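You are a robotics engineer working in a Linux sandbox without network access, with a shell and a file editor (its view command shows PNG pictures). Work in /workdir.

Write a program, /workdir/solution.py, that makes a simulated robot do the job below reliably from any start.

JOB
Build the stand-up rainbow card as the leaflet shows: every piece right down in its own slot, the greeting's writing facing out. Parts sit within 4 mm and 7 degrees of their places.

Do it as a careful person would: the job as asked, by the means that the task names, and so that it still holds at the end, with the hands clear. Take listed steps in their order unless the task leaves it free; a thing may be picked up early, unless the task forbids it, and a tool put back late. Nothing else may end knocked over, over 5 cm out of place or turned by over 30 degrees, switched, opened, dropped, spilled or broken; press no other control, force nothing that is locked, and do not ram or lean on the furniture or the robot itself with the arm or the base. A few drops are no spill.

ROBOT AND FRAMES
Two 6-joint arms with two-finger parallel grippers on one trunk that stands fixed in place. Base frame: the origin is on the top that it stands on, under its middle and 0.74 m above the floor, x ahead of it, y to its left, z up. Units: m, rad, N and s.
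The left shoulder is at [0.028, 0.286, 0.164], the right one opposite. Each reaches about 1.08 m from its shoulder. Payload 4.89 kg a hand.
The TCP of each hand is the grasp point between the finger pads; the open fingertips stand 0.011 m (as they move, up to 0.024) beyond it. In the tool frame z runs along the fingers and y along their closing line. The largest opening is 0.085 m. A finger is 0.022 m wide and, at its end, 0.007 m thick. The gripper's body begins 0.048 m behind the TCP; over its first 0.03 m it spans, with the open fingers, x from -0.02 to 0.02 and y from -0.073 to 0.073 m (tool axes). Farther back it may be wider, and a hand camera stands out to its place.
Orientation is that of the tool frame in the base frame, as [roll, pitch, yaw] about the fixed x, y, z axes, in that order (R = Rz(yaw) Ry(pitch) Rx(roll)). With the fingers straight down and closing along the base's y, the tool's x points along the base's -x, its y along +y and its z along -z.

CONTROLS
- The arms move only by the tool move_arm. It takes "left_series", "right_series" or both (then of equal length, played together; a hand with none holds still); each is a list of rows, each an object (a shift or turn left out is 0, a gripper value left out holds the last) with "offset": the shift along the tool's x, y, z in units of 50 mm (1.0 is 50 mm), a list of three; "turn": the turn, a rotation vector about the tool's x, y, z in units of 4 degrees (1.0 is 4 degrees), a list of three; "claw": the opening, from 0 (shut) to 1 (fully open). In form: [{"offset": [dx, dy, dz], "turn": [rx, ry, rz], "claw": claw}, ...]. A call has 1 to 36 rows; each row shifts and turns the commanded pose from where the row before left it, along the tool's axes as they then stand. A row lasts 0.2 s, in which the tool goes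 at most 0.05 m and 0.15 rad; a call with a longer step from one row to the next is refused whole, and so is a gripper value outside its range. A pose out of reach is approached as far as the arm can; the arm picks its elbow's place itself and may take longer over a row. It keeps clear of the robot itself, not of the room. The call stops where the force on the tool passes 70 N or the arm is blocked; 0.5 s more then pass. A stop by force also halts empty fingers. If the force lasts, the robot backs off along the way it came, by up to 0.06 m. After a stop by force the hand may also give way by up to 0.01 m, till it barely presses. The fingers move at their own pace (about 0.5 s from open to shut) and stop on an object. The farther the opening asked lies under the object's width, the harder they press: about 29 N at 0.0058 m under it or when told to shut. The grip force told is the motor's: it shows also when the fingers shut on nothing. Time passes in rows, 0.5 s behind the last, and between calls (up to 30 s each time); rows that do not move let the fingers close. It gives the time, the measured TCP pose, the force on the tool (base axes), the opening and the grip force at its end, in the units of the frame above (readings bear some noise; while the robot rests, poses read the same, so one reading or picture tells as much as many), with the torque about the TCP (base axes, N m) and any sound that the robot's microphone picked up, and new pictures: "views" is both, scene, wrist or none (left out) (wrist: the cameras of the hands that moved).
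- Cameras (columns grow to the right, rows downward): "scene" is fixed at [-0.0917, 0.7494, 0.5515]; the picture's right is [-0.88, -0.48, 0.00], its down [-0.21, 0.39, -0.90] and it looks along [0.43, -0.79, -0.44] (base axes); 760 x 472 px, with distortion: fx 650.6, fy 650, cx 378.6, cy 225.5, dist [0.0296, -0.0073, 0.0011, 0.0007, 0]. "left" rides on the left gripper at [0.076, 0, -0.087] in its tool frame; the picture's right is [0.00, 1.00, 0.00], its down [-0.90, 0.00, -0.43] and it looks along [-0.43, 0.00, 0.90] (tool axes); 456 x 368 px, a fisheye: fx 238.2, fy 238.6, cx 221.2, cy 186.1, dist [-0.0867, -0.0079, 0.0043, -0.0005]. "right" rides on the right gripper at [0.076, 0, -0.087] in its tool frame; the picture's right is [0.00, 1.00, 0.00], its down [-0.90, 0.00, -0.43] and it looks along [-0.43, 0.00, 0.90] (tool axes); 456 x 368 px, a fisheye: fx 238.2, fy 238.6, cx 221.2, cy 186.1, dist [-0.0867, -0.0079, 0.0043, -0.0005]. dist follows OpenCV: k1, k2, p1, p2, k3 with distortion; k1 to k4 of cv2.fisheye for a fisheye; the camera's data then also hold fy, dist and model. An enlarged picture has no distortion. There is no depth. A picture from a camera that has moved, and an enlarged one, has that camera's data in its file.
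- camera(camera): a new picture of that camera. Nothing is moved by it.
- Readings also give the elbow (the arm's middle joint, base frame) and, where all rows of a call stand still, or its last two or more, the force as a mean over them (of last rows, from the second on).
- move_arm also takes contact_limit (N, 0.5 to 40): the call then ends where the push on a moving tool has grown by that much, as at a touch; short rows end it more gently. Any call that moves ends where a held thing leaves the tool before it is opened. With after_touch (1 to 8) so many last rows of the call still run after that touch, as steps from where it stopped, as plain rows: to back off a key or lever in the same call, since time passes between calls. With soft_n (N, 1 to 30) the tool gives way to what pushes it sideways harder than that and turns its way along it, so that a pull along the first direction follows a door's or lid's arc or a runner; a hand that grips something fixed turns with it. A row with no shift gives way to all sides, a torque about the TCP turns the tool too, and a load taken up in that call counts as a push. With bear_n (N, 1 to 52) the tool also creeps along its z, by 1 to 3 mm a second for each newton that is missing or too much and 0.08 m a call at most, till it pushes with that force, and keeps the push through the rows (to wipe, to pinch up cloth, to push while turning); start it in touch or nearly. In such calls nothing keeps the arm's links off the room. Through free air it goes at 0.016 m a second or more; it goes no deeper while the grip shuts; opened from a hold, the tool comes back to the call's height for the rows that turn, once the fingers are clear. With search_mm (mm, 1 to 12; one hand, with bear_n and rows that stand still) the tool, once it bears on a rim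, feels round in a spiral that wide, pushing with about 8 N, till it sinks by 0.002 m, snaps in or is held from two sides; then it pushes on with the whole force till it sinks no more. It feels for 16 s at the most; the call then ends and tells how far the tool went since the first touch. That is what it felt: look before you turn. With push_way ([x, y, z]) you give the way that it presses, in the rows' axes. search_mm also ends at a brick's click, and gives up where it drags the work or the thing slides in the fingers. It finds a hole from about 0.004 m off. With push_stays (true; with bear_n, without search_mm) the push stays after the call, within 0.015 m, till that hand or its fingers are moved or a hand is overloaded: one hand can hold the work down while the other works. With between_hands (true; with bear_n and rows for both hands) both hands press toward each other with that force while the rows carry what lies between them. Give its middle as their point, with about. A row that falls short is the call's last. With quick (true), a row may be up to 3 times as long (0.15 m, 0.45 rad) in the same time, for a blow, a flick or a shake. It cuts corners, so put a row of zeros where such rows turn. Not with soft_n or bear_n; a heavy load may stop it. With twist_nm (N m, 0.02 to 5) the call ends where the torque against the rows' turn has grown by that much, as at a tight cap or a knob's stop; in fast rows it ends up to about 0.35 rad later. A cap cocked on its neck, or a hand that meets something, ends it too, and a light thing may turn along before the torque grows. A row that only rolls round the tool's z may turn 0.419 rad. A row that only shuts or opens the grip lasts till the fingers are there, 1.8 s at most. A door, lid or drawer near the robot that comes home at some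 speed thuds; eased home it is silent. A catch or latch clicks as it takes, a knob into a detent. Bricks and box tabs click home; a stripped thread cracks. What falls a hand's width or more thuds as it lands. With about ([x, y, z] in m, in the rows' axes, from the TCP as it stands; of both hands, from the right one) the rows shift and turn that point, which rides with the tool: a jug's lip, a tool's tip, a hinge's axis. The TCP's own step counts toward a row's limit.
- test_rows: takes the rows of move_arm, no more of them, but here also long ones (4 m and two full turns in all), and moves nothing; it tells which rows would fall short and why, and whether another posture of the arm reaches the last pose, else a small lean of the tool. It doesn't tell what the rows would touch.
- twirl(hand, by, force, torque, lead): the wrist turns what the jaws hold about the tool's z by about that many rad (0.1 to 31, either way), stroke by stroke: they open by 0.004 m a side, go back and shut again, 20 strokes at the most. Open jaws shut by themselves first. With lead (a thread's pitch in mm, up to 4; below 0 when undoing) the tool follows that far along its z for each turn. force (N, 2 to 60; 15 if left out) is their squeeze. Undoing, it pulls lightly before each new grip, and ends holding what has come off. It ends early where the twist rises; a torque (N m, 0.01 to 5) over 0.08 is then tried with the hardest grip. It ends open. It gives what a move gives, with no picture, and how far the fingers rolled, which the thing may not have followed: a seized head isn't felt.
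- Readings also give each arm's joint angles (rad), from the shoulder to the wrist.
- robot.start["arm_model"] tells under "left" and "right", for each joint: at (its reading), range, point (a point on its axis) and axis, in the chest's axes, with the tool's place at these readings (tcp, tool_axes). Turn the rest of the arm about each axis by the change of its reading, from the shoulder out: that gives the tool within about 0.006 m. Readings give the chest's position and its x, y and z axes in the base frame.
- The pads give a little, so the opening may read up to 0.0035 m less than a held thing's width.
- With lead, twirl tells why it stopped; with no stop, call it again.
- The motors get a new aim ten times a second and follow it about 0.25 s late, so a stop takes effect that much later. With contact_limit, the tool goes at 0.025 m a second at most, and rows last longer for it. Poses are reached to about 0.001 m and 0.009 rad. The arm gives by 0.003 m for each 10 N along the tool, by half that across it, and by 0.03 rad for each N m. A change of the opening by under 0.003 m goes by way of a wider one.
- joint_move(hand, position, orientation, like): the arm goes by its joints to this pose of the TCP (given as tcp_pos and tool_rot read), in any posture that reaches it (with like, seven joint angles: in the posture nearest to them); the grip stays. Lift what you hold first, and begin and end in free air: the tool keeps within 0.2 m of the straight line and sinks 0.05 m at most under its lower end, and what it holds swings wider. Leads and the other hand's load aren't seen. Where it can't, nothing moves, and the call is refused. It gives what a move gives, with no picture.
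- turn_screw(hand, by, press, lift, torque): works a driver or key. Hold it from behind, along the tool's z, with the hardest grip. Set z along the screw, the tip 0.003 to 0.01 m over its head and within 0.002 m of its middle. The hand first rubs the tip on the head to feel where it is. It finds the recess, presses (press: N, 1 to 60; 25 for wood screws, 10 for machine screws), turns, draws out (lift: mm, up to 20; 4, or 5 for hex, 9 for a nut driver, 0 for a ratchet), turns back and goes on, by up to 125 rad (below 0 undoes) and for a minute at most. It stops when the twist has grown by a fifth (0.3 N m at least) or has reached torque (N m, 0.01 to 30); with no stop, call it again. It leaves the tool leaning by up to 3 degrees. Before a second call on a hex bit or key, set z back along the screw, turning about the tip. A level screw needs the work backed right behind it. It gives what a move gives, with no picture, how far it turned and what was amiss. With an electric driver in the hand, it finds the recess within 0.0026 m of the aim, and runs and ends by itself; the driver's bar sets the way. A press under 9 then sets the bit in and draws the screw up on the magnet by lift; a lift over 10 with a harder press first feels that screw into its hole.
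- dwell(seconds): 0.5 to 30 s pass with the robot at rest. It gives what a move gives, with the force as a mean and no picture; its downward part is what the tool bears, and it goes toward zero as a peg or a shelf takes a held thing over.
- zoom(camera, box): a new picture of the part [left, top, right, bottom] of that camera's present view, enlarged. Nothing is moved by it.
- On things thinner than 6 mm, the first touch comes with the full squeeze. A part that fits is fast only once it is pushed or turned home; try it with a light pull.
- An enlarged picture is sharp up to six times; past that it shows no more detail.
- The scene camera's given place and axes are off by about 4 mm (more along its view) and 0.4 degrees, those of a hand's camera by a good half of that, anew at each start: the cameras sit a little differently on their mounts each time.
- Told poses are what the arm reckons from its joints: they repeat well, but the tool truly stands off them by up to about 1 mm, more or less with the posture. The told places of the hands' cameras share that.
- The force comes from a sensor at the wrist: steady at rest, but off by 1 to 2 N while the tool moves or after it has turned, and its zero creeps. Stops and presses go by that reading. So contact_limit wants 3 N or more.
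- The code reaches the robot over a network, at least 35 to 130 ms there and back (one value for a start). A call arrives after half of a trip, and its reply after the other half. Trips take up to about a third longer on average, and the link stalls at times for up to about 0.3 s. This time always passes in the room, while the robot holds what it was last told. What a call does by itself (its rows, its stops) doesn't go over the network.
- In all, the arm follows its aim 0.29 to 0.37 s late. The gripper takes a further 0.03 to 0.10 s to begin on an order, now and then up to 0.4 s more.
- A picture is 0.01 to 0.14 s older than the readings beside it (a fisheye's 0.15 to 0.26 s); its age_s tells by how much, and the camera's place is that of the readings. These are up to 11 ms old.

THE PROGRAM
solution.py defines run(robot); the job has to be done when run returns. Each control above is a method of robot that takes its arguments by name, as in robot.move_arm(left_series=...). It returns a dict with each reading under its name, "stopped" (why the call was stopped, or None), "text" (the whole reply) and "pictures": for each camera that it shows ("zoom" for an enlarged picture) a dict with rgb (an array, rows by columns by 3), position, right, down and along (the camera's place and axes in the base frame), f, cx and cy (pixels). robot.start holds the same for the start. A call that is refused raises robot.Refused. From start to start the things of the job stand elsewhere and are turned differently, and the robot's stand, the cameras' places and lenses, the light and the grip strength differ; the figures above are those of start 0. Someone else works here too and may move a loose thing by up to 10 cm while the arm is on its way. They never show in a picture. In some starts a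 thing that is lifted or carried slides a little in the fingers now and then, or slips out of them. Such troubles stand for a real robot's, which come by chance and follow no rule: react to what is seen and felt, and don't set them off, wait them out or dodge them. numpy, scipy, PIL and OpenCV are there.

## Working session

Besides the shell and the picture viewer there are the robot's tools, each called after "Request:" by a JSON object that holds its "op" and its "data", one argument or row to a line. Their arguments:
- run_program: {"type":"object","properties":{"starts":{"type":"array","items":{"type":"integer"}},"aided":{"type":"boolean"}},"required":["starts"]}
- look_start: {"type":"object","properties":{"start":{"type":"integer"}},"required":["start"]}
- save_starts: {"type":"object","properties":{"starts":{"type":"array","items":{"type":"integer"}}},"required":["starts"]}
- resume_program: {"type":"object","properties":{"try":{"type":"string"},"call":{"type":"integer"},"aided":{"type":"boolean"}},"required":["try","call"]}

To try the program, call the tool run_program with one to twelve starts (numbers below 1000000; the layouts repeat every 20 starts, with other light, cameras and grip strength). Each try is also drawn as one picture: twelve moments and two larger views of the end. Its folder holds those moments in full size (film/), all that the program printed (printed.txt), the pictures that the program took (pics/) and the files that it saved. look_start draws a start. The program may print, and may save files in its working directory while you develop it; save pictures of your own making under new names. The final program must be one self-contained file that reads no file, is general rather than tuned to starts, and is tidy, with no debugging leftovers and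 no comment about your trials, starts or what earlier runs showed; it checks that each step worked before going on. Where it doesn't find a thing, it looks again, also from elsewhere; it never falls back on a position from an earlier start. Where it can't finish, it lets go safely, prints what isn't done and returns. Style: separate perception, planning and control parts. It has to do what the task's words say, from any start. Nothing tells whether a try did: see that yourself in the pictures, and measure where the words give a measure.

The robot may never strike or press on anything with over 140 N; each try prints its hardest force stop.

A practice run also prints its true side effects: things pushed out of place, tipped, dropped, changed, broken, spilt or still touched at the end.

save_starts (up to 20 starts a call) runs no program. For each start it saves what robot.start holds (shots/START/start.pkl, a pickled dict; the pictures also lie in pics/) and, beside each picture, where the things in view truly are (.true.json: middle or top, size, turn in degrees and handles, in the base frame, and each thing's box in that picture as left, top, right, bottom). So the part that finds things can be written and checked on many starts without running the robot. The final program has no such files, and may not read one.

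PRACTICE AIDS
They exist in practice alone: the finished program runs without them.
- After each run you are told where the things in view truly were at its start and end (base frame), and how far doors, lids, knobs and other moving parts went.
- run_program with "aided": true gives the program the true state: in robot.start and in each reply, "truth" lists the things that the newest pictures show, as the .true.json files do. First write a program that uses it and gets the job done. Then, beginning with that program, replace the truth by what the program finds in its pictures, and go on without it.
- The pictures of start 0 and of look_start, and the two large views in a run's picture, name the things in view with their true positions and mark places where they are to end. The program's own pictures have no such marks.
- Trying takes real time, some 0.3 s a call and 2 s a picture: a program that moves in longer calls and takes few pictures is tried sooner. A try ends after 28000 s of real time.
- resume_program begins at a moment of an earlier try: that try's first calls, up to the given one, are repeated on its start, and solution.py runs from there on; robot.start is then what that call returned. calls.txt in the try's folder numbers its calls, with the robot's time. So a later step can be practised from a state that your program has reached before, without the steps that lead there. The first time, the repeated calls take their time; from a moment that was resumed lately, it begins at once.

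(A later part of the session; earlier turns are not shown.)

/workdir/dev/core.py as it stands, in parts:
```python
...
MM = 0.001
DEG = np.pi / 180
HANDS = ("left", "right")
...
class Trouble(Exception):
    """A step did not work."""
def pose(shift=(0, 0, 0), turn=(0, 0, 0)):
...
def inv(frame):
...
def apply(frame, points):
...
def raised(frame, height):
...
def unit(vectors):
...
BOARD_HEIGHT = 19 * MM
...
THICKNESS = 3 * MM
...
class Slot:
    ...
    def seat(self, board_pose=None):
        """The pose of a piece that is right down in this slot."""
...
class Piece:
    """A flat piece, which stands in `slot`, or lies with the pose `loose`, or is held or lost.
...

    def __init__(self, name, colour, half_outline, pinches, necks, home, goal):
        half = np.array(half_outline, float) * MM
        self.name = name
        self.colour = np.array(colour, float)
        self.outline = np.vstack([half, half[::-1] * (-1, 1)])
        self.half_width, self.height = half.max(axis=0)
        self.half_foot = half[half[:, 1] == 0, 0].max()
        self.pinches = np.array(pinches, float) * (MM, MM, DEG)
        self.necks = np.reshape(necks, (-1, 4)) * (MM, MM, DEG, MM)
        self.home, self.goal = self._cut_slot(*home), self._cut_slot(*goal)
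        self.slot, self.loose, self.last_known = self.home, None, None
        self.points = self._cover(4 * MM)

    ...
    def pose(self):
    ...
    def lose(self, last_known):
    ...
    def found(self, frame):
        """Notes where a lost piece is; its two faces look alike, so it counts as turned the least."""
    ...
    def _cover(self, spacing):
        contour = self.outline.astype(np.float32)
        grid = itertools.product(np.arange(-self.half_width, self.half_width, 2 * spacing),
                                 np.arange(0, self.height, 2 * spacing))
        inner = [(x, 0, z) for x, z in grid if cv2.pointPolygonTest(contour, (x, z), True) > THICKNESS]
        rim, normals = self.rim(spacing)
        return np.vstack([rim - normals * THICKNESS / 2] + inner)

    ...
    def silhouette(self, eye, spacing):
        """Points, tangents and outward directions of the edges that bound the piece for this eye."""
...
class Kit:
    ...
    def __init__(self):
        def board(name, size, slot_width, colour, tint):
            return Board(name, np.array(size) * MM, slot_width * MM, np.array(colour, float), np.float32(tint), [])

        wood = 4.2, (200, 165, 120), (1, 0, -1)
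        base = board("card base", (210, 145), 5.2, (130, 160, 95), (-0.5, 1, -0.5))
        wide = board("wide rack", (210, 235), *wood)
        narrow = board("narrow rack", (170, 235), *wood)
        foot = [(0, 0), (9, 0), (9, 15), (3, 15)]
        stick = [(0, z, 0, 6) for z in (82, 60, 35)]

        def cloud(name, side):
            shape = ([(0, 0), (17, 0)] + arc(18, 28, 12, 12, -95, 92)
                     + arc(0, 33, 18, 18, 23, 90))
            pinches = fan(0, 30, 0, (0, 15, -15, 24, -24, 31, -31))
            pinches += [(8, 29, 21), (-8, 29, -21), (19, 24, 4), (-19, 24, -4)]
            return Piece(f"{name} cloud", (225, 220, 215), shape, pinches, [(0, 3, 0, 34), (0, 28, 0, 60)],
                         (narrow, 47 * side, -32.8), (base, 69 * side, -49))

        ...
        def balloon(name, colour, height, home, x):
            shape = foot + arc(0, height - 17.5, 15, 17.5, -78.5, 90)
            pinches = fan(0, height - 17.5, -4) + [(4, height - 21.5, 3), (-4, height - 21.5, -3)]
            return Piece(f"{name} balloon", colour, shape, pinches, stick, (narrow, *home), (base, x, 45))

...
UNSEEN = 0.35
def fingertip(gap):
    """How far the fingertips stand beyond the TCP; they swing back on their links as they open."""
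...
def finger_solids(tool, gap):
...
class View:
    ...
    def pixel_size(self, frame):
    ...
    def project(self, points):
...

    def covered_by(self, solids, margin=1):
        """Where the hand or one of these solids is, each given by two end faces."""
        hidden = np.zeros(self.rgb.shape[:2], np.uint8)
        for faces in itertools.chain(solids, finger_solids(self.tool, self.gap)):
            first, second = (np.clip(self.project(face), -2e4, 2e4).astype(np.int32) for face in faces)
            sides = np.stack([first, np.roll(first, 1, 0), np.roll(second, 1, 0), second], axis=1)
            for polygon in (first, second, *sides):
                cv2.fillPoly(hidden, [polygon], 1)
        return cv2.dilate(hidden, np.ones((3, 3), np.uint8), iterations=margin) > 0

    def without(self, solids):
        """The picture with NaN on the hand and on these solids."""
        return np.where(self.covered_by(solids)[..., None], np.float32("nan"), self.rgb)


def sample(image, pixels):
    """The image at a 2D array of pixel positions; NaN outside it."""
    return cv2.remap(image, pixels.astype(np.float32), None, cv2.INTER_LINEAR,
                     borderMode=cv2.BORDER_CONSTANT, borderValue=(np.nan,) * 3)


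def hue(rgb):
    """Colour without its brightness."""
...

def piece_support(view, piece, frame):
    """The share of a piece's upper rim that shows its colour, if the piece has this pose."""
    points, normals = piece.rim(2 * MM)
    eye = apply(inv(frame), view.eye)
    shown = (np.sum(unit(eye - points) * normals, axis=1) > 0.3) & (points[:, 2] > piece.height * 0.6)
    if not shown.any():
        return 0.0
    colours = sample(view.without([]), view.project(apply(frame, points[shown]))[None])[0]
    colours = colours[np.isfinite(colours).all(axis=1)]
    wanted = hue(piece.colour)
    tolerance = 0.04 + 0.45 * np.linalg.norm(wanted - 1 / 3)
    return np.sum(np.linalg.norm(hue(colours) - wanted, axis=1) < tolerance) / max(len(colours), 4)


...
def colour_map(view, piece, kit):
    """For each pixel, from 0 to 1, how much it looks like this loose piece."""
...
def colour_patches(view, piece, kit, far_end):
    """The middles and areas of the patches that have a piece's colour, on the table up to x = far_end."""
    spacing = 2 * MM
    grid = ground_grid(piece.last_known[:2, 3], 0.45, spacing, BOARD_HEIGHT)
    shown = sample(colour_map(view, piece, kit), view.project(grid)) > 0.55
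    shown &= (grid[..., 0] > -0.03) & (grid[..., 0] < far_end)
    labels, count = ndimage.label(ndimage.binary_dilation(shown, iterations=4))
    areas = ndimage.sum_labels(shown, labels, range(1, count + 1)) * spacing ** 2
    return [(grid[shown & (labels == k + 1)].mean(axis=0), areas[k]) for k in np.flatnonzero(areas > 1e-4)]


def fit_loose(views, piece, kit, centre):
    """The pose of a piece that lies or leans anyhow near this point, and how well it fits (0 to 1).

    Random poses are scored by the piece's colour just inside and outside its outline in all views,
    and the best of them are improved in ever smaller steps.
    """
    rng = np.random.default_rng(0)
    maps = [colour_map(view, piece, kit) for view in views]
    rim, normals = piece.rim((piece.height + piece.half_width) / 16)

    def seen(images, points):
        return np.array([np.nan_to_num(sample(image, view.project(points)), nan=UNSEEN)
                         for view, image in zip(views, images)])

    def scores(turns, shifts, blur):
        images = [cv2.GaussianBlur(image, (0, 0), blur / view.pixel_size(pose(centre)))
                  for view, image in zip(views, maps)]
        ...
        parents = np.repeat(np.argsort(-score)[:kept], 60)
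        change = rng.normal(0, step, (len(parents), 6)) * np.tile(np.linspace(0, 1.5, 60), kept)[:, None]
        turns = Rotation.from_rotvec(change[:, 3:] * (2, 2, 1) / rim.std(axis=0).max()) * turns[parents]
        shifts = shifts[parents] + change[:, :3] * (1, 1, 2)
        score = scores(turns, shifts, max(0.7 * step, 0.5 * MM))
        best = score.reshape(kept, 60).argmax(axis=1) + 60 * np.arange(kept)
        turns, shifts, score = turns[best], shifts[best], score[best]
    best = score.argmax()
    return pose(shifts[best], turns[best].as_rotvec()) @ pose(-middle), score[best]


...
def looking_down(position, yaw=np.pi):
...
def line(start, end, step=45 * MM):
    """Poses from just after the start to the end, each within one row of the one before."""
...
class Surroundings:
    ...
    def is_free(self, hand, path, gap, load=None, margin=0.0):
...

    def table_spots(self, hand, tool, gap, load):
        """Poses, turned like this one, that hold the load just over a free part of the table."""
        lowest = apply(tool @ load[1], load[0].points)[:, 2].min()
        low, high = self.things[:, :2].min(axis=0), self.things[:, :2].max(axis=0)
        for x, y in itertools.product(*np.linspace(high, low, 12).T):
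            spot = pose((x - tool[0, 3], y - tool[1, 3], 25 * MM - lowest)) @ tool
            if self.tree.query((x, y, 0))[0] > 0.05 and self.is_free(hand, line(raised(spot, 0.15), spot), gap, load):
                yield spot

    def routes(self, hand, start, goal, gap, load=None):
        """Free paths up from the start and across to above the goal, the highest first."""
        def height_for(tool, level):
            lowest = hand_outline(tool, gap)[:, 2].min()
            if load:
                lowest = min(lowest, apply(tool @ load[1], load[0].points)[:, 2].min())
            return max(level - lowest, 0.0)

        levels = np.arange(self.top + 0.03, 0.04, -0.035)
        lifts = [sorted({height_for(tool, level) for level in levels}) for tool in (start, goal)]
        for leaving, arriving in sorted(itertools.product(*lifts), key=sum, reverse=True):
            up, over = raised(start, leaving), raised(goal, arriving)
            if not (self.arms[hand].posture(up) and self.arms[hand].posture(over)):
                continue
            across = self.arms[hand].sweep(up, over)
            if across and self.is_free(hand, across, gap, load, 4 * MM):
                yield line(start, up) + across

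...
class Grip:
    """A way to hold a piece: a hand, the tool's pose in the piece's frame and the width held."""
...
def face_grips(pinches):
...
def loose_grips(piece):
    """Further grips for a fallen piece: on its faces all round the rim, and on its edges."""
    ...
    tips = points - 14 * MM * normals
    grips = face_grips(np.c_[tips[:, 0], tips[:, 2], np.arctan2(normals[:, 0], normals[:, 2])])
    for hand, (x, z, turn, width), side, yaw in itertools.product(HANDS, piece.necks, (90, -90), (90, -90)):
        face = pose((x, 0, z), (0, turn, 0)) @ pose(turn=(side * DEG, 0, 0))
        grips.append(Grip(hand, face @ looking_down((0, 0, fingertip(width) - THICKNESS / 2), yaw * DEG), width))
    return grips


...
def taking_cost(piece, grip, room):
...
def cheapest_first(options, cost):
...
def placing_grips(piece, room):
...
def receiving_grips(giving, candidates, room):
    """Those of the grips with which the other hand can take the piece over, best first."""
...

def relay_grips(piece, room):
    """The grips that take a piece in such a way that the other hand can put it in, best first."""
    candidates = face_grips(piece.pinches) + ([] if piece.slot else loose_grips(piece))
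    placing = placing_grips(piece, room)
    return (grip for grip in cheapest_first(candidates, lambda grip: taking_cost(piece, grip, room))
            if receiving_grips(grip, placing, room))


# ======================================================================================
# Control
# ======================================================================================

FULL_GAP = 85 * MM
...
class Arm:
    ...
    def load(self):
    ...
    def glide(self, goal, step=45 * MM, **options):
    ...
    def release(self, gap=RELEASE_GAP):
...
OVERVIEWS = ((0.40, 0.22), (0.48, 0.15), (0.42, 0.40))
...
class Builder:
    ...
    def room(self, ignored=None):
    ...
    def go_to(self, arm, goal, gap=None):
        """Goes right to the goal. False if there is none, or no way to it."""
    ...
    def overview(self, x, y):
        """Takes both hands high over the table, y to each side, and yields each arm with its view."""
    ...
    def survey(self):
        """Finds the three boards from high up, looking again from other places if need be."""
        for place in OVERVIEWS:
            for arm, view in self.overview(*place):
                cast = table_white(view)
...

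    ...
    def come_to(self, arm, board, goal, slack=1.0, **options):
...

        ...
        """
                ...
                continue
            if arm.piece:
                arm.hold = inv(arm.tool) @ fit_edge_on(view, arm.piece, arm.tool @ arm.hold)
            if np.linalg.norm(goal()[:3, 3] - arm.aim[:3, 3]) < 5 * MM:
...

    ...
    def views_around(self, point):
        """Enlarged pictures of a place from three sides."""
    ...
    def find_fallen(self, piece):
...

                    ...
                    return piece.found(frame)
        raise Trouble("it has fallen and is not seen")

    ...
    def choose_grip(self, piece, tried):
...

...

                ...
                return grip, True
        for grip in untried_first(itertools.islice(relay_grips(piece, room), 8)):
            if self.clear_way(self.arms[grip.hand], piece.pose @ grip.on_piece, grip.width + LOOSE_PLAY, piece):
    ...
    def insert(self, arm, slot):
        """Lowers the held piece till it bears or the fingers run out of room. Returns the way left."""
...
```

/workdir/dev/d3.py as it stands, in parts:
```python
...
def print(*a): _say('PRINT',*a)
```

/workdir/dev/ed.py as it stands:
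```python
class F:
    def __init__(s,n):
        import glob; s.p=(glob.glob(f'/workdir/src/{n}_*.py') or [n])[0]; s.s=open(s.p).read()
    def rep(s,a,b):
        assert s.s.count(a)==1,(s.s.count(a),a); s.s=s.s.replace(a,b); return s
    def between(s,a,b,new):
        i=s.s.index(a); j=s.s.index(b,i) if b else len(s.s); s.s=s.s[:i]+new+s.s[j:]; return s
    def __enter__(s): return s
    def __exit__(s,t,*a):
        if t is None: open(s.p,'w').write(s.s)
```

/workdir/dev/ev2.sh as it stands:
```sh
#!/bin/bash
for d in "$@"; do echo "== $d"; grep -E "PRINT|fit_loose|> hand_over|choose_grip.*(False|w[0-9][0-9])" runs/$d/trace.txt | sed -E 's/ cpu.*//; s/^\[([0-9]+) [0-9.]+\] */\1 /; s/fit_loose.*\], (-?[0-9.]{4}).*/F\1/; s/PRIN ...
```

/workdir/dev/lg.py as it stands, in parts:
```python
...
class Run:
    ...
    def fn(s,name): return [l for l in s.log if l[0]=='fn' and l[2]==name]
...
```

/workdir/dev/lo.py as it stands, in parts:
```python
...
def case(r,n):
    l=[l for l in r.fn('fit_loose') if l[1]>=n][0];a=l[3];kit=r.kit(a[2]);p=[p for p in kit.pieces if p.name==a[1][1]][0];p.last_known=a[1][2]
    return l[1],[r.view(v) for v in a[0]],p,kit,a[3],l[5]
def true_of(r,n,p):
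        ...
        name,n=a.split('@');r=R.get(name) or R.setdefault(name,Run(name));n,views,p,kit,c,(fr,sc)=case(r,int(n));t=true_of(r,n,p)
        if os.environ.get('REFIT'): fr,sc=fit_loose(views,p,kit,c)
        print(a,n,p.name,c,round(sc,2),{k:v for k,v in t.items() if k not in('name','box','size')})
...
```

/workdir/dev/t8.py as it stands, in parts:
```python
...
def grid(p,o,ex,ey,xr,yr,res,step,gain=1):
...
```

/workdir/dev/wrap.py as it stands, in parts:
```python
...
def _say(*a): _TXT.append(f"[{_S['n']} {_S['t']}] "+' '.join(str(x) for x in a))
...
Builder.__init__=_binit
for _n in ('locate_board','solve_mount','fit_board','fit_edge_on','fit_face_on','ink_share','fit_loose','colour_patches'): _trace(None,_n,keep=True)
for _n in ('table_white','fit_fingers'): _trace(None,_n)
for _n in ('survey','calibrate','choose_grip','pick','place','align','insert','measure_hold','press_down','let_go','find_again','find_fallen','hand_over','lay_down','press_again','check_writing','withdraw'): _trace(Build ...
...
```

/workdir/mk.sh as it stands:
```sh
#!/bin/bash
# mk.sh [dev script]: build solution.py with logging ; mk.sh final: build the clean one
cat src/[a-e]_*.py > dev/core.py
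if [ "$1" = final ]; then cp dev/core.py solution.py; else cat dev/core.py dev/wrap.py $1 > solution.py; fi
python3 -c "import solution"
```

View /workdir/pics/sheet.png

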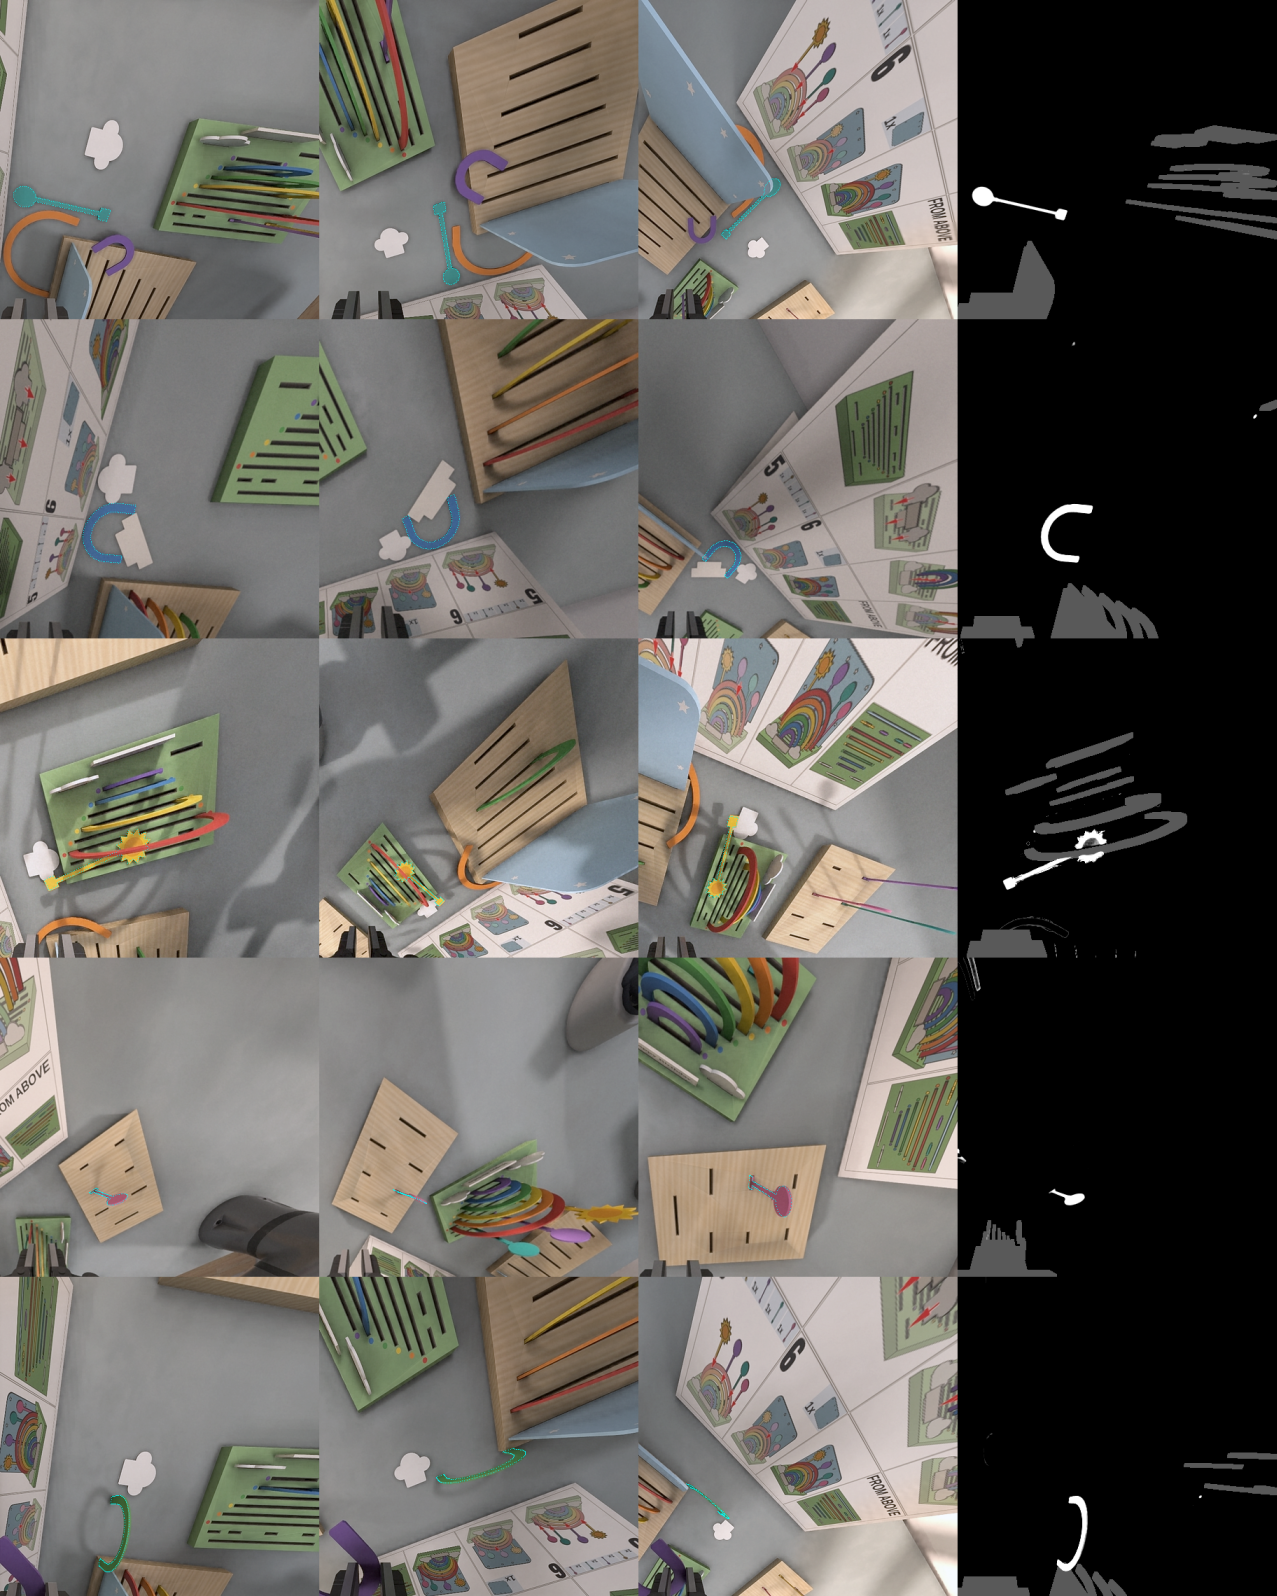

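```bash
cd /workdir; python3 - <<'E'
import sys; sys.path.insert(0,'dev')
from ed import F
with F('b') as f:
    f.between("    def covered_by(","    def without(",'''    def silhouette(self, solids):
        """Where one of these solids is, each given by two end faces."""
        mask = np.zeros(self.rgb.shape[:2], np.uint8)
        for faces in solids:
            first, second = (np.clip(self.project(face), -2e4, 2e4).round().astype(np.int32) for face in faces)
            sides = np.stack([first, np.roll(first, 1, 0), np.roll(second, 1, 0), second], axis=1)
            for polygon in (first, second, *sides):
                cv2.fillPoly(mask, [polygon], 1)
        return mask

    def covered_by(self, solids, margin=1):
        """Where the hand or one of these solids is."""
        return grown(self.silhouette([*solids, *finger_solids(self.tool, self.gap)]), margin)

''')
    f.rep("def sample(image",'''def grown(mask, pixels):
    return cv2.dilate(mask, np.ones((2 * pixels + 1,) * 2, np.uint8)) > 0


def sample(image''')
    f.rep("""    return [(grid[shown & (labels == k + 1)].mean(axis=0), areas[k]) for k in np.flatnonzero(areas > 1e-4)]
""",'''    patches = [(grid[shown & (labels == k + 1)].mean(axis=0), areas[k]) for k in np.flatnonzero(areas > 5e-5)]
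    return [(middle, area) for middle, area in patches if middle[0] < far_end - 25 * MM]


def overlap(views, maps, piece, frame):
    """How well, from 0 to 1, a piece with this pose and the patches of its colour there cover each other."""
    both = either = 0
    for view, image in zip(views, maps):
        shape = view.silhouette([piece.faces(frame)])
        near = grown(shape, int(15 * MM / view.pixel_size(frame))) & (image != np.float32(UNSEEN))
        both += np.minimum(shape, image)[near].sum()
        either += np.maximum(shape, image)[near].sum()
    return both / max(either, 100)


def locate_loose(views, piece, kit, centre):
    """The pose of a lost piece near this point, in one of its slots or not; None if it isn't there."""
    maps = [colour_map(view, piece, kit) for view in views]
    for slot in (piece.home, piece.goal):
        shown = [upper_rim(view, image, piece, slot.seat()) for view, image in zip(views, maps)]
        if sum(len(each) > 8 and each.mean() > 0.7 for each in shown) > 1:
            return slot.seat()
    frame = fit_loose(views, maps, piece, centre)
    return frame if overlap(views, maps, piece, frame) > 0.45 else None
''')
    f.rep('''def fit_loose(views, piece, kit, centre):
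    """The pose of a piece that lies or leans anyhow near this point, and how well it fits (0 to 1).''','''def fit_loose(views, maps, piece, centre):
    """The likeliest pose of a piece that lies or leans anyhow near this point.''')
    f.rep("""    maps = [colour_map(view, piece, kit) for view in views]
    rim, normals""","    rim, normals")
    f.rep("@ pose(-middle), score[best]","@ pose(-middle)")
    f.between("def piece_support","    wanted = hue(piece.colour)\n    tolerance",'''def upper_rim(view, image, piece, frame):
    """The image's values along the visible part of a piece's upper rim, if the piece has this pose."""
    points, normals = piece.rim(2 * MM)
    eye = apply(inv(frame), view.eye)
    shown = (np.sum(unit(eye - points) * normals, axis=1) > 0.3) & (points[:, 2] > piece.height * 0.6)
    values = sample(image, view.project(apply(frame, points))[None])[0]
    return values[shown & np.isfinite(values.reshape(len(points), -1)).all(axis=1)]


def piece_support(view, piece, frame):
    """The share of a piece's upper rim that shows its colour, if the piece has this pose."""
    colours = upper_rim(view, view.without([]), piece, frame)
''')
with F('c') as f:
    f.between("    def table_spots","    def routes",'''    def openness(self, points):
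        """For each point, the level distance to the nearest thing, the robot or the leaflet."""
        solid = np.vstack([self.things, self.trunk[:8]] + [arm.column + (0, 0, 0, 0.06) for arm in self.arms.values()])
        around = (cdist(points[:, :2], solid[:, :2]) - solid[:, 3]).min(axis=1)
        return np.minimum(around, self.leaflet_foot - points[:, 0])

    def table_spots(self, hand, tool, gap, load):
        """Poses, turned like this one, that hold the load just over the table; the most open first."""
        body = apply(tool @ load[1], load[0].points)
        low, high = self.things[:, :2].min(axis=0), self.things[:, :2].max(axis=0)
        places = itertools.product(np.linspace(0.1, high[0], 12), np.linspace(low[1], high[1], 20))
        shifts = [np.r_[place - body[:, :2].mean(axis=0), 25 * MM - body[:, 2].min()] for place in places]
        for shift in sorted(shifts, key=lambda shift: -self.openness(body[::6] + shift).min())[:30]:
            spot = pose(shift) @ tool
            if self.is_free(hand, line(raised(spot, 0.15), spot), gap, load):
                yield spot

''')
    f.between("    for hand, (x, z, turn, width), side, yaw","    return grips\n","""    for hand, (x, z, turn, width), side in itertools.product(HANDS, piece.necks, (90, -90)):
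        underside = pose((x, 0, z), (0, turn, 0)) @ pose(turn=(side * DEG, 0, 0)) @ pose((0, 0, -THICKNESS / 2))
        for yaw, lean in itertools.product((90, -90), (0, 20, -20)):
            tip = underside @ looking_down((0, 0, 0), yaw * DEG) @ pose(turn=(0, lean * DEG, 0))
            grips.append(Grip(hand, tip @ pose((11 * MM * np.sign(lean), 0, -fingertip(width))), width))
""")
    f.between("def relay_grips",None,'''def relay_grips(piece, room):
    """The grips that can take a piece; first those from which the other hand can best take it over."""
    def cost(grip):
        return taking_cost(piece, grip, room)

    candidates = face_grips(piece.pinches) + ([] if piece.slot else loose_grips(piece))
    placing = placing_grips(piece, room)
    return cheapest_first(cheapest_first(candidates, cost)[:24],
                          lambda grip: cost(grip) + 3 / (0.2 + len(receiving_grips(grip, placing, room))))


''')
with F('a') as f:
    f.rep("""pinches, [(0, 3, 0, 34), (0, 28, 0, 60)],
""","""pinches, necks,
""")
    f.rep("""            return Piece(f"{name} cloud\"""","""            necks = [(0, 3, 0, 34), (0, 28, 0, 60), (0, 25.5, 90, 51)]
            return Piece(f"{name} cloud\"""")
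    f.rep("stick = [(0, z, 0, 6) for z in (82, 60, 35)]","stick = [(0, z, 0, 6) for z in (82, 60, 35)] + [(0, 7, 0, 18)]")
    f.rep("""shape, pinches, stick, (narrow, *home), (base, x, 45))""","""shape, pinches, stick + [(0, height - 17.5, 0, 30)],
                         (narrow, *home), (base, x, 45))""")
with F('e') as f:
    f.rep("itertools.islice(relay_grips(piece, room), 8)","relay_grips(piece, room)")
    f.between("        for place in OVERVIEWS:\n            patches","        raise Trouble(\"it has fallen","""        checked = []
        for place in OVERVIEWS:
            patches = [(np.r_[piece.last_known[:2, 3], BOARD_HEIGHT], 2e-4)]
            for _, view in self.overview(*place):
                patches += colour_patches(view, piece, self.kit, self.room().leaflet_foot)
            points = (point for point, _ in sorted(patches, key=promise, reverse=True)
                      if all(np.linalg.norm(point - old) > 0.05 for old in checked))
            for point in itertools.islice(points, 3):
                checked.append(point)
                views = self.views_around(point)
                frame = locate_loose(views, piece, self.kit, point) if len(views) > 1 else None
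                if frame is not None:
                    return piece.found(frame)
""")
    f.rep("""                if arm.piece:
                    self.place(arm, arm.piece.home)""","""                if arm.piece and arm.hold[2, 2] < -0.5:
                    self.place(arm, arm.piece.home)""")
with F('/workdir/dev/wrap.py') as f:
    f.rep("'fit_loose',","'locate_loose',").rep("('table_white','fit_fingers')","('table_white','fit_fingers','overlap')")
with F('/workdir/dev/lo.py') as f:
    f.rep("r.fn('fit_loose')","r.fn('fit_loose')+r.fn('locate_loose')").rep("a[3],l[5]","a[3],(l[5] if isinstance(l[5],tuple) else (l[5],0))")
    f.rep("if os.environ.get('REFIT'): fr,sc=fit_loose(views,p,kit,c)","maps=[colour_map(v,p,kit) for v in views]\n        if os.environ.get('REFIT') or fr is None: fr=fit_loose(views,maps,p,c)\n        sc=overlap(views,maps,p,fr)")
E
./mk.sh; cat > dev/le.py <<'E'
from lo import *
# overlap scores of logged fits, right ones and wrong ones
for name in sys.argv[1:]:
    r=Run(name);G={}
    for l in r.fn('fit_loose')+r.fn('locate_loose'):
        n,views,p,kit,c,(fr,sc)=case(r,l[1]);t=true_of(r,n,p);maps=[colour_map(v,p,kit) for v in views]
        if fr is None or os.environ.get('REFIT'): fr=fit_loose(views,maps,p,c)
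        err=np.linalg.norm(apply(fr,(0,0,p.height/2))-t['centre'])
        rim=[sorted(round(float(e.mean()),1) if len(e)>8 else 0 for e in [upper_rim(v,m,p,s.seat()) for v,m in zip(views,maps)])[-2] for s in(p.home,p.goal)]
        home=np.linalg.norm(apply(p.home.seat(),(0,0,p.height/2))-t['centre'])<.004
        G.setdefault((p.name,bool(err<.008),bool(home)),[]).append((overlap(views,maps,p,fr),max(rim)))
    print(name,*[f"{k[0][:8]}{'+' if k[1] else '-'}{'H'*k[2]} {np.min(v,0)[0]:.2f}..{np.max(v,0)[0]:.2f} r{np.max(v,0)[1]:.1f};" for k,v in G.items()])
E
time python3 dev/le.py 19:5 20:26 21:0 21:2 21:9 21:16
```

```text
19:5 purple b+ 0.84..0.84 r0.0;
20:26 pink bal-H 0.02..0.02 r0.1; pink bal+H 0.77..0.77 r1.0;
21:0 greeting- 0.52..0.59 r0.0; right cl+ 0.84..0.85 r0.0; blue arc+ 0.76..0.79 r0.0; yellow a+ 0.66..0.66 r0.0; red arch+ 0.43..0.59 r0.0; red arch- 0.34..0.38 r0.0; purple b+ 0.85..0.85 r0.0; pink bal- 0.01..0.22 r0.0; pink bal+ 0.42..0.48 r0.0;
21:2 left clo+ 0.91..0.92 r0.0; purple a+ 0.82..0.86 r0.0; purple a- 0.09..0.24 r0.0; green ar+ 0.65..0.65 r0.0; orange a+ 0.68..0.73 r0.2; orange a- 0.13..0.39 r0.2; sun+ 0.64..0.64 r0.0; teal bal+ 0.70..0.73 r0.0;
21:9 greeting- 0.04..0.53 r0.0; right cl+ 0.90..0.90 r0.0; blue arc+ 0.86..0.86 r0.2; yellow a+ 0.88..0.88 r0.1; red arch- 0.08..0.30 r0.3; red arch+ 0.53..0.64 r0.3; purple b+ 0.82..0.86 r0.2; pink bal+ 0.82..0.85 r0.0; sky pane-H 0.20..0.82 r1.0; sky pane+H 0.80..0.86 r1.0;
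21:16 left clo+ 0.83..0.85 r0.0; purple a+ 0.88..0.88 r0.0; orange a- 0.10..0.49 r0.3; orange a+ 0.39..0.78 r0.3; sun+ 0.69..0.70 r0.0; purple b+H 0.33..0.68 r1.0; purple b-H 0.00..0.34 r1.0; teal bal+ 0.75..0.76 r0.0; sky pane-H 0.10..0.62 r1.0;
real	2m48.509s
user	2m46.023s
sys	0m0.426s
```

```bash
cd /workdir; python3 - <<'E'
import sys; sys.path.insert(0,'dev')
from ed import F
with F('b') as f:
    f.between("    for slot in (piece.home, piece.goal):\n        shown = [upper","\n\ndef fit_loose","""    frame = fit_loose(views, maps, piece, centre)
    score = overlap(views, maps, piece, frame)
    for seat in (piece.home.seat(), piece.goal.seat()):
        rims = [upper_rim(view, image, piece, seat) for view, image in zip(views, maps)]
        rim_shown = sum(len(rim) > 8 and rim.mean() > 0.7 for rim in rims) > 1
        if rim_shown and score < max(0.6, overlap(views, maps, piece, seat) + 0.15):
            return seat
    return frame if score > 0.5 else None
""")
E
cat > dev/d3.py <<'E'

# practice set-up: pieces are set down askew beside their slots, so that the search and pick-up get exercised
_pick=Builder.pick;_laid=set()
def _pick2(s,piece,grip):
    arm=_pick(s,piece,grip);i=s.kit.pieces.index(piece);seed=int(s.robot.start['right_tcp_pos'][0]*1000)
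    if piece in _laid or i==13 or (i+seed)%2: return arm
    _laid.add(piece);rng=np.random.default_rng(seed*20+i);room=s.room();now=arm.aim@arm.hold
    for _ in range(300):
        d=unit(piece.goal.seat()[:3,3]-now[:3,3])*rng.uniform(0,.12)+rng.normal(0,.015,3);d[2]=0
        T=pose(d)@now@pose(turn=(0,0,rng.normal(0,.4)))@pose(turn=(rng.choice((-.2,.2)),0,0))@inv(arm.hold)
        if not room.is_free(arm.hand,line(raised(T,.15),raised(T,-.004),.01),.02,arm.load) or not room.is_free(arm.hand,[raised(T,-.012)],.02): continue
        if not s.go_to(arm,T): continue
        arm.glide(raised(arm.aim,-.03),step=3*MM,limit=4);piece.lose(arm.tool@arm.hold);arm.release(.012);arm.glide(raised(arm.aim,.06),step=.01)
        raise Trouble('laid')
    return arm
Builder.pick=_pick2
ATTEMPTS=5
import builtins
def print(*a): _say('PRINT',*a)
E
sed -i 's/fit_loose|/overlap|/; s/s\/fit_loose.\*\\\], /s\/overlap.*-> /' dev/ev2.sh; cat dev/ev2.sh | cut -c1-260; ./mk.sh dev/d3.py
```

```text
#!/bin/bash
for d in "$@"; do echo "== $d"; grep -E "PRINT|overlap|> hand_over|choose_grip.*(False|w[0-9][0-9])" runs/$d/trace.txt | sed -E 's/ cpu.*//; s/^\[([0-9]+) [0-9.]+\] */\1 /; s/overlap.*-> (-?[0-9.]{4}).*/F\1/; s/PRINT The ([a-z ]*): laid./\n\1:/; s/PRINT The [a
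```

Request:
{"op": "run_program", "data": {
  "starts": [0,2,9,16,4,7],
  "aided": true
}}

```text
start 0: the program ran to its end; ended at 1344 s after 6294 calls; force stops 0; side effects: none; picture: runs/022_start0/film.png
truly, at the start (base frame, m): slotted card base middle [0.238, -0.044, 0.01], turned 6.0 degrees; greeting banner middle [0.262, -0.277, 0.024], turned -84.0 degrees; paper cloud middle [0.309, -0.225, 0.03], turned -84.0 degrees; paper cloud middle [0.319, -0.319, 0.03], turned -84.0 degrees; purple rainbow arch middle [0.238, 0.267, 0.034], turned -87.0 degrees; blue rainbow arch middle [0.272, 0.269, 0.04], turned -87.0 degrees; green rainbow arch middle [0.306, 0.271, 0.046], turned -87.0 degrees; yellow rainbow arch middle [0.34, 0.273, 0.052], turned -87.0 degrees; orange rainbow arch middle [0.374, 0.275, 0.058], turned -87.0 degrees; red rainbow arch middle [0.408, 0.276, 0.064], turned -87.0 degrees; pink paper balloon middle [0.366, -0.224, 0.071], turned -84.0 degrees; teal paper balloon middle [0.373, -0.308, 0.083], turned -84.0 degrees; purple paper balloon middle [0.433, -0.3, 0.086], turned -84.0 degrees; paper sun middle [0.425, -0.22, 0.083], turned -84.0 degrees; sky panel middle [0.44, 0.278, 0.09], turned -87.0 degrees; rainbow card leaflet middle [0.605, -0.018, 0.133], turned -93.0 degrees
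truly, at the end (base frame, m): slotted card base middle [0.238, -0.044, 0.01], turned 6.0 degrees; greeting banner middle [0.353, -0.015, 0.016], turned 29.0 degrees; paper cloud middle [0.31, -0.225, 0.03], turned -84.0 degrees; paper cloud middle [0.319, -0.318, 0.03], turned -84.0 degrees; purple rainbow arch middle [0.238, 0.267, 0.034], turned -87.0 degrees; blue rainbow arch middle [0.272, 0.269, 0.04], turned -87.0 degrees; green rainbow arch middle [0.306, 0.271, 0.046], turned -87.0 degrees; yellow rainbow arch middle [0.34, 0.273, 0.052], turned -87.0 degrees; orange rainbow arch middle [0.374, 0.275, 0.058], turned -87.0 degrees; red rainbow arch middle [0.408, 0.276, 0.064], turned -87.0 degrees; pink paper balloon middle [0.367, -0.224, 0.071], turned -84.0 degrees; teal paper balloon middle [0.374, -0.308, 0.083], turned -84.0 degrees; purple paper balloon middle [0.433, -0.3, 0.086], turned -84.0 degrees; paper sun middle [0.427, -0.22, 0.083], turned -84.0 degrees; sky panel middle [0.44, 0.278, 0.09], turned -87.0 degrees; rainbow card leaflet middle [0.605, -0.018, 0.133], turned -93.0 degrees

start 2: the program ran to its end; ended at 1305 s after 726 calls; force stops 0; side effects: none; picture: runs/022_start2/film.png
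truly, at the start (base frame, m): slotted card base middle [0.212, 0.085, 0.01], turned 4.0 degrees; greeting banner middle [0.263, -0.202, 0.024], turned -91.0 degrees; paper cloud middle [0.316, -0.156, 0.03], turned -91.0 degrees; paper cloud middle [0.315, -0.25, 0.03], turned -91.0 degrees; purple rainbow arch middle [0.238, 0.31, 0.034], turned -90.0 degrees; blue rainbow arch middle [0.272, 0.31, 0.04], turned -90.0 degrees; green rainbow arch middle [0.306, 0.31, 0.046], turned -90.0 degrees; yellow rainbow arch middle [0.34, 0.31, 0.052], turned -90.0 degrees; orange rainbow arch middle [0.374, 0.31, 0.058], turned -90.0 degrees; red rainbow arch middle [0.408, 0.31, 0.064], turned -90.0 degrees; pink paper balloon middle [0.372, -0.161, 0.071], turned -91.0 degrees; teal paper balloon middle [0.37, -0.245, 0.083], turned -91.0 degrees; purple paper balloon middle [0.43, -0.244, 0.086], turned -91.0 degrees; paper sun middle [0.431, -0.164, 0.083], turned -91.0 degrees; sky panel middle [0.441, 0.31, 0.09], turned -90.0 degrees; rainbow card leaflet middle [0.594, 0.098, 0.133], turned -88.0 degrees
truly, at the end (base frame, m): slotted card base middle [0.212, 0.086, 0.01], turned 4.0 degrees; greeting banner middle [0.216, 0.023, 0.024], turned 4.0 degrees; paper cloud middle [0.147, 0.032, 0.03], turned 4.0 degrees; paper cloud middle [0.285, 0.042, 0.03], turned 4.0 degrees; purple rainbow arch middle [0.214, 0.051, 0.034], turned 4.0 degrees; blue rainbow arch middle [0.213, 0.064, 0.04], turned 4.0 degrees; green rainbow arch middle [0.213, 0.077, 0.046], turned 4.0 degrees; yellow rainbow arch middle [0.211, 0.09, 0.052], turned 4.0 degrees; orange rainbow arch middle [0.21, 0.102, 0.058], turned 4.0 degrees; red rainbow arch middle [0.21, 0.115,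 0.064], turned 4.0 degrees; pink paper balloon middle [0.291, 0.137, 0.071], turned 4.0 degrees; teal paper balloon middle [0.258, 0.134, 0.083], turned 5.0 degrees; purple paper balloon middle [0.2, 0.128, 0.086], turned 4.0 degrees; paper sun middle [0.14, 0.125, 0.083], turned 4.0 degrees; sky panel middle [0.207, 0.145, 0.09], turned 4.0 degrees; wide drying rack middle [0.341, 0.312, 0.01], turned -91.0 degrees

start 9: the program ran to its end; ended at 2489 s after 7436 calls; force stops 0; side effects: none; picture: runs/022_start9/film.png
truly, at the start (base frame, m): slotted card base middle [0.372, -0.032, 0.01], turned 95.0 degrees; greeting banner middle [0.269, -0.258, 0.024], turned -87.0 degrees; paper cloud middle [0.318, -0.208, 0.03], turned -87.0 degrees; paper cloud middle [0.324, -0.302, 0.03], turned -87.0 degrees; purple rainbow arch middle [0.239, 0.217, 0.034], turned -82.0 degrees; blue rainbow arch middle [0.272, 0.221, 0.04], turned -82.0 degrees; green rainbow arch middle [0.306, 0.226, 0.046], turned -82.0 degrees; yellow rainbow arch middle [0.34, 0.231, 0.052], turned -82.0 degrees; orange rainbow arch middle [0.373, 0.236, 0.058], turned -82.0 degrees; red rainbow arch middle [0.407, 0.241, 0.064], turned -82.0 degrees; pink paper balloon middle [0.375, -0.21, 0.071], turned -87.0 degrees; teal paper balloon middle [0.379, -0.294, 0.083], turned -87.0 degrees; purple paper balloon middle [0.439, -0.288, 0.086], turned -87.0 degrees; paper sun middle [0.434, -0.208, 0.083], turned -87.0 degrees; sky panel middle [0.439, 0.246, 0.09], turned -82.0 degrees; rainbow card leaflet middle [0.607, -0.015, 0.133], turned -89.0 degrees
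truly, at the end (base frame, m): slotted card base middle [0.373, -0.036, 0.01], turned 95.0 degrees; greeting banner middle [0.436, -0.03, 0.024], turned 95.0 degrees; paper cloud middle [0.428, -0.1, 0.03], turned 95.0 degrees; paper cloud middle [0.417, 0.037, 0.03], turned 95.0 degrees; purple rainbow arch middle [0.408, -0.033, 0.034], turned 95.0 degrees; blue rainbow arch middle [0.395, -0.034, 0.04], turned 95.0 degrees; green rainbow arch middle [0.382, -0.035, 0.046], turned 95.0 degrees; yellow rainbow arch middle [0.371, -0.036, 0.052], turned 95.0 degrees; orange rainbow arch middle [0.355, -0.037, 0.058], turned 95.0 degrees; red rainbow arch middle [0.342, -0.038, 0.064], turned 95.0 degrees; pink paper balloon middle [0.382, -0.22, 0.071], turned -81.0 degrees; teal paper balloon middle [0.395, -0.303, 0.083], turned -81.0 degrees; purple paper balloon middle [0.362, -0.003, 0.074], turned 5.0 degrees; paper sun middle [0.335, -0.107, 0.083], turned 95.0 degrees; sky panel middle [0.437, 0.246, 0.09], turned -82.0 degrees; narrow drying rack middle [0.365, -0.265, 0.01], turned -81.0 degrees

start 16: the program ran to its end; ended at 1996 s after 1109 calls; force stops 1, the hardest at 70 N; side effects: none; picture: runs/022_start16/film.png
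truly, at the start (base frame, m): slotted card base middle [0.311, -0.032, 0.01], turned 4.0 degrees; greeting banner middle [0.266, -0.262, 0.024], turned -87.0 degrees; paper cloud middle [0.316, -0.213, 0.03], turned -87.0 degrees; paper cloud middle [0.32, -0.307, 0.03], turned -87.0 degrees; purple rainbow arch middle [0.238, 0.238, 0.034], turned -88.0 degrees; blue rainbow arch middle [0.272, 0.239, 0.04], turned -88.0 degrees; green rainbow arch middle [0.306, 0.24, 0.046], turned -88.0 degrees; yellow rainbow arch middle [0.34, 0.241, 0.052], turned -88.0 degrees; orange rainbow arch middle [0.374, 0.242, 0.058], turned -88.0 degrees; red rainbow arch middle [0.408, 0.243, 0.064], turned -88.0 degrees; pink paper balloon middle [0.373, -0.215, 0.071], turned -87.0 degrees; teal paper balloon middle [0.375, -0.299, 0.083], turned -87.0 degrees; purple paper balloon middle [0.435, -0.294, 0.086], turned -87.0 degrees; paper sun middle [0.431, -0.214, 0.083], turned -87.0 degrees; sky panel middle [0.441, 0.244, 0.09], turned -88.0 degrees; rainbow card leaflet middle [0.602, 0.074, 0.133], turned -87.0 degrees
truly, at the end (base frame, m): slotted card base middle [0.311, -0.035, 0.01], turned 3.0 degrees; greeting banner middle [0.314, -0.098, 0.024], turned 3.0 degrees; paper cloud middle [0.244, -0.087, 0.03], turned 3.0 degrees; paper cloud middle [0.383, -0.08, 0.03], turned 3.0 degrees; purple rainbow arch middle [0.313, -0.07, 0.034], turned 3.0 degrees; blue rainbow arch middle [0.312, -0.057, 0.04], turned 3.0 degrees; green rainbow arch middle [0.312, -0.044, 0.046], turned -177.0 degrees; yellow rainbow arch middle [0.311, -0.031, 0.052], turned 3.0 degrees; orange rainbow arch middle [0.31, -0.018, 0.058], turned 3.0 degrees; red rainbow arch middle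 [0.309, -0.004, 0.064], turned 3.0 degrees; pink paper balloon middle [0.391, 0.014, 0.071], turned 3.0 degrees; teal paper balloon middle [0.358, 0.012, 0.083], turned 3.0 degrees; purple paper balloon middle [0.3, 0.008, 0.086], turned 3.0 degrees; paper sun middle [0.24, 0.006, 0.083], turned 3.0 degrees; sky panel middle [0.308, 0.025, 0.09], turned 3.0 degrees; narrow drying rack middle [0.353, -0.256, 0.01], turned -88.0 degrees

start 4: the program ran to its end; ended at 1289 s after 745 calls; force stops 0; side effects: none; picture: runs/022_start4/film.png
truly, at the start (base frame, m): slotted card base middle [0.17, -0.074, 0.01], turned 65.0 degrees; greeting banner middle [0.208, -0.327, 0.024], turned -90.0 degrees; paper cloud middle [0.259, -0.28, 0.03], turned -90.0 degrees; paper cloud middle [0.26, -0.374, 0.03], turned -90.0 degrees; purple rainbow arch middle [0.194, 0.21, 0.034], turned -83.0 degrees; blue rainbow arch middle [0.228, 0.214, 0.04], turned -83.0 degrees; green rainbow arch middle [0.261, 0.219, 0.046], turned -83.0 degrees; yellow rainbow arch middle [0.295, 0.223, 0.052], turned -83.0 degrees; orange rainbow arch middle [0.329, 0.228, 0.058], turned -83.0 degrees; red rainbow arch middle [0.363, 0.232, 0.064], turned -83.0 degrees; pink paper balloon middle [0.316, -0.285, 0.071], turned -90.0 degrees; teal paper balloon middle [0.315, -0.369, 0.083], turned -90.0 degrees; purple paper balloon middle [0.375, -0.366, 0.086], turned -90.0 degrees; paper sun middle [0.375, -0.287, 0.083], turned -90.0 degrees; sky panel middle [0.395, 0.236, 0.09], turned -83.0 degrees; rainbow card leaflet middle [0.542, -0.064, 0.133], turned -89.0 degrees
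truly, at the end (base frame, m): slotted card base middle [0.17, -0.074, 0.01], turned 65.0 degrees; greeting banner middle [0.228, -0.101, 0.024], turned 65.0 degrees; paper cloud middle [0.186, -0.158, 0.03], turned 65.0 degrees; paper cloud middle [0.244, -0.033, 0.03], turned 65.0 degrees; purple rainbow arch middle [0.202, -0.089, 0.034], turned 65.0 degrees; blue rainbow arch middle [0.416, -0.172, 0.035], turned -179.0 degrees; green rainbow arch middle [0.262, 0.219, 0.046], turned -82.0 degrees; yellow rainbow arch middle [0.295, 0.223, 0.052], turned -82.0 degrees; orange rainbow arch middle [0.329, 0.227, 0.058], turned -82.0 degrees; red rainbow arch middle [0.363, 0.232, 0.064], turned -82.0 degrees; pink paper balloon middle [0.315, -0.29, 0.071], turned -88.0 degrees; teal paper balloon middle [0.318, -0.374, 0.083], turned -88.0 degrees; purple paper balloon middle [0.377, -0.371, 0.086], turned -88.0 degrees; paper sun middle [0.375, -0.291, 0.083], turned -88.0 degrees; sky panel middle [0.395, 0.236, 0.09], turned -82.0 degrees; narrow drying rack middle [0.292, -0.333, 0.01], turned -88.0 degrees

start 7: the program ran to its end; ended at 863 s after 991 calls; force stops 0; side effects: none; picture: runs/022_start7/film.png
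truly, at the start (base frame, m): slotted card base middle [0.28, -0.114, 0.01], turned -23.0 degrees; greeting banner middle [0.262, -0.357, 0.024], turned -82.0 degrees; paper cloud middle [0.307, -0.303, 0.03], turned -82.0 degrees; paper cloud middle [0.32, -0.396, 0.03], turned -82.0 degrees; purple rainbow arch middle [0.24, 0.147, 0.034], turned -83.0 degrees; blue rainbow arch middle [0.273, 0.151, 0.04], turned -83.0 degrees; green rainbow arch middle [0.307, 0.155, 0.046], turned -83.0 degrees; yellow rainbow arch middle [0.341, 0.16, 0.052], turned -83.0 degrees; orange rainbow arch middle [0.375, 0.164, 0.058], turned -83.0 degrees; red rainbow arch middle [0.408, 0.169, 0.064], turned -83.0 degrees; pink paper balloon middle [0.364, -0.3, 0.071], turned -82.0 degrees; teal paper balloon middle [0.375, -0.383, 0.083], turned -82.0 degrees; purple paper balloon middle [0.434, -0.372, 0.086], turned -82.0 degrees; paper sun middle [0.422, -0.293, 0.083], turned -82.0 degrees; sky panel middle [0.441, 0.173, 0.09], turned -83.0 degrees; rainbow card leaflet middle [0.607, -0.089, 0.133], turned -90.0 degrees
truly, at the end (base frame, m): slotted card base middle [0.28, -0.114, 0.01], turned -23.0 degrees; greeting banner middle [0.256, -0.173, 0.024], turned -23.0 degrees; paper cloud middle [0.198, -0.133, 0.03], turned -23.0 degrees; paper cloud middle [0.325, -0.186, 0.03], turned -22.0 degrees; purple rainbow arch middle [0.267, -0.147, 0.034], turned -23.0 degrees; blue rainbow arch middle [0.272, -0.135, 0.04], turned -23.0 degrees; green rainbow arch middle [0.43, -0.031, 0.002], turned 50.0 degrees; yellow rainbow arch middle [0.341, 0.16, 0.052], turned -82.0 degrees; orange rainbow arch middle [0.374, 0.164, 0.058], turned -82.0 degrees; red rainbow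 arch middle [0.408, 0.169, 0.064], turned -82.0 degrees; pink paper balloon middle [0.364, -0.3, 0.071], turned -82.0 degrees; teal paper balloon middle [0.374, -0.383, 0.083], turned -82.0 degrees; purple paper balloon middle [0.433, -0.372, 0.086], turned -82.0 degrees; paper sun middle [0.422, -0.293, 0.083], turned -82.0 degrees; sky panel middle [0.44, 0.173, 0.09], turned -82.0 degrees; rainbow card leaflet middle [0.607, -0.089, 0.133], turned -90.0 degrees
```

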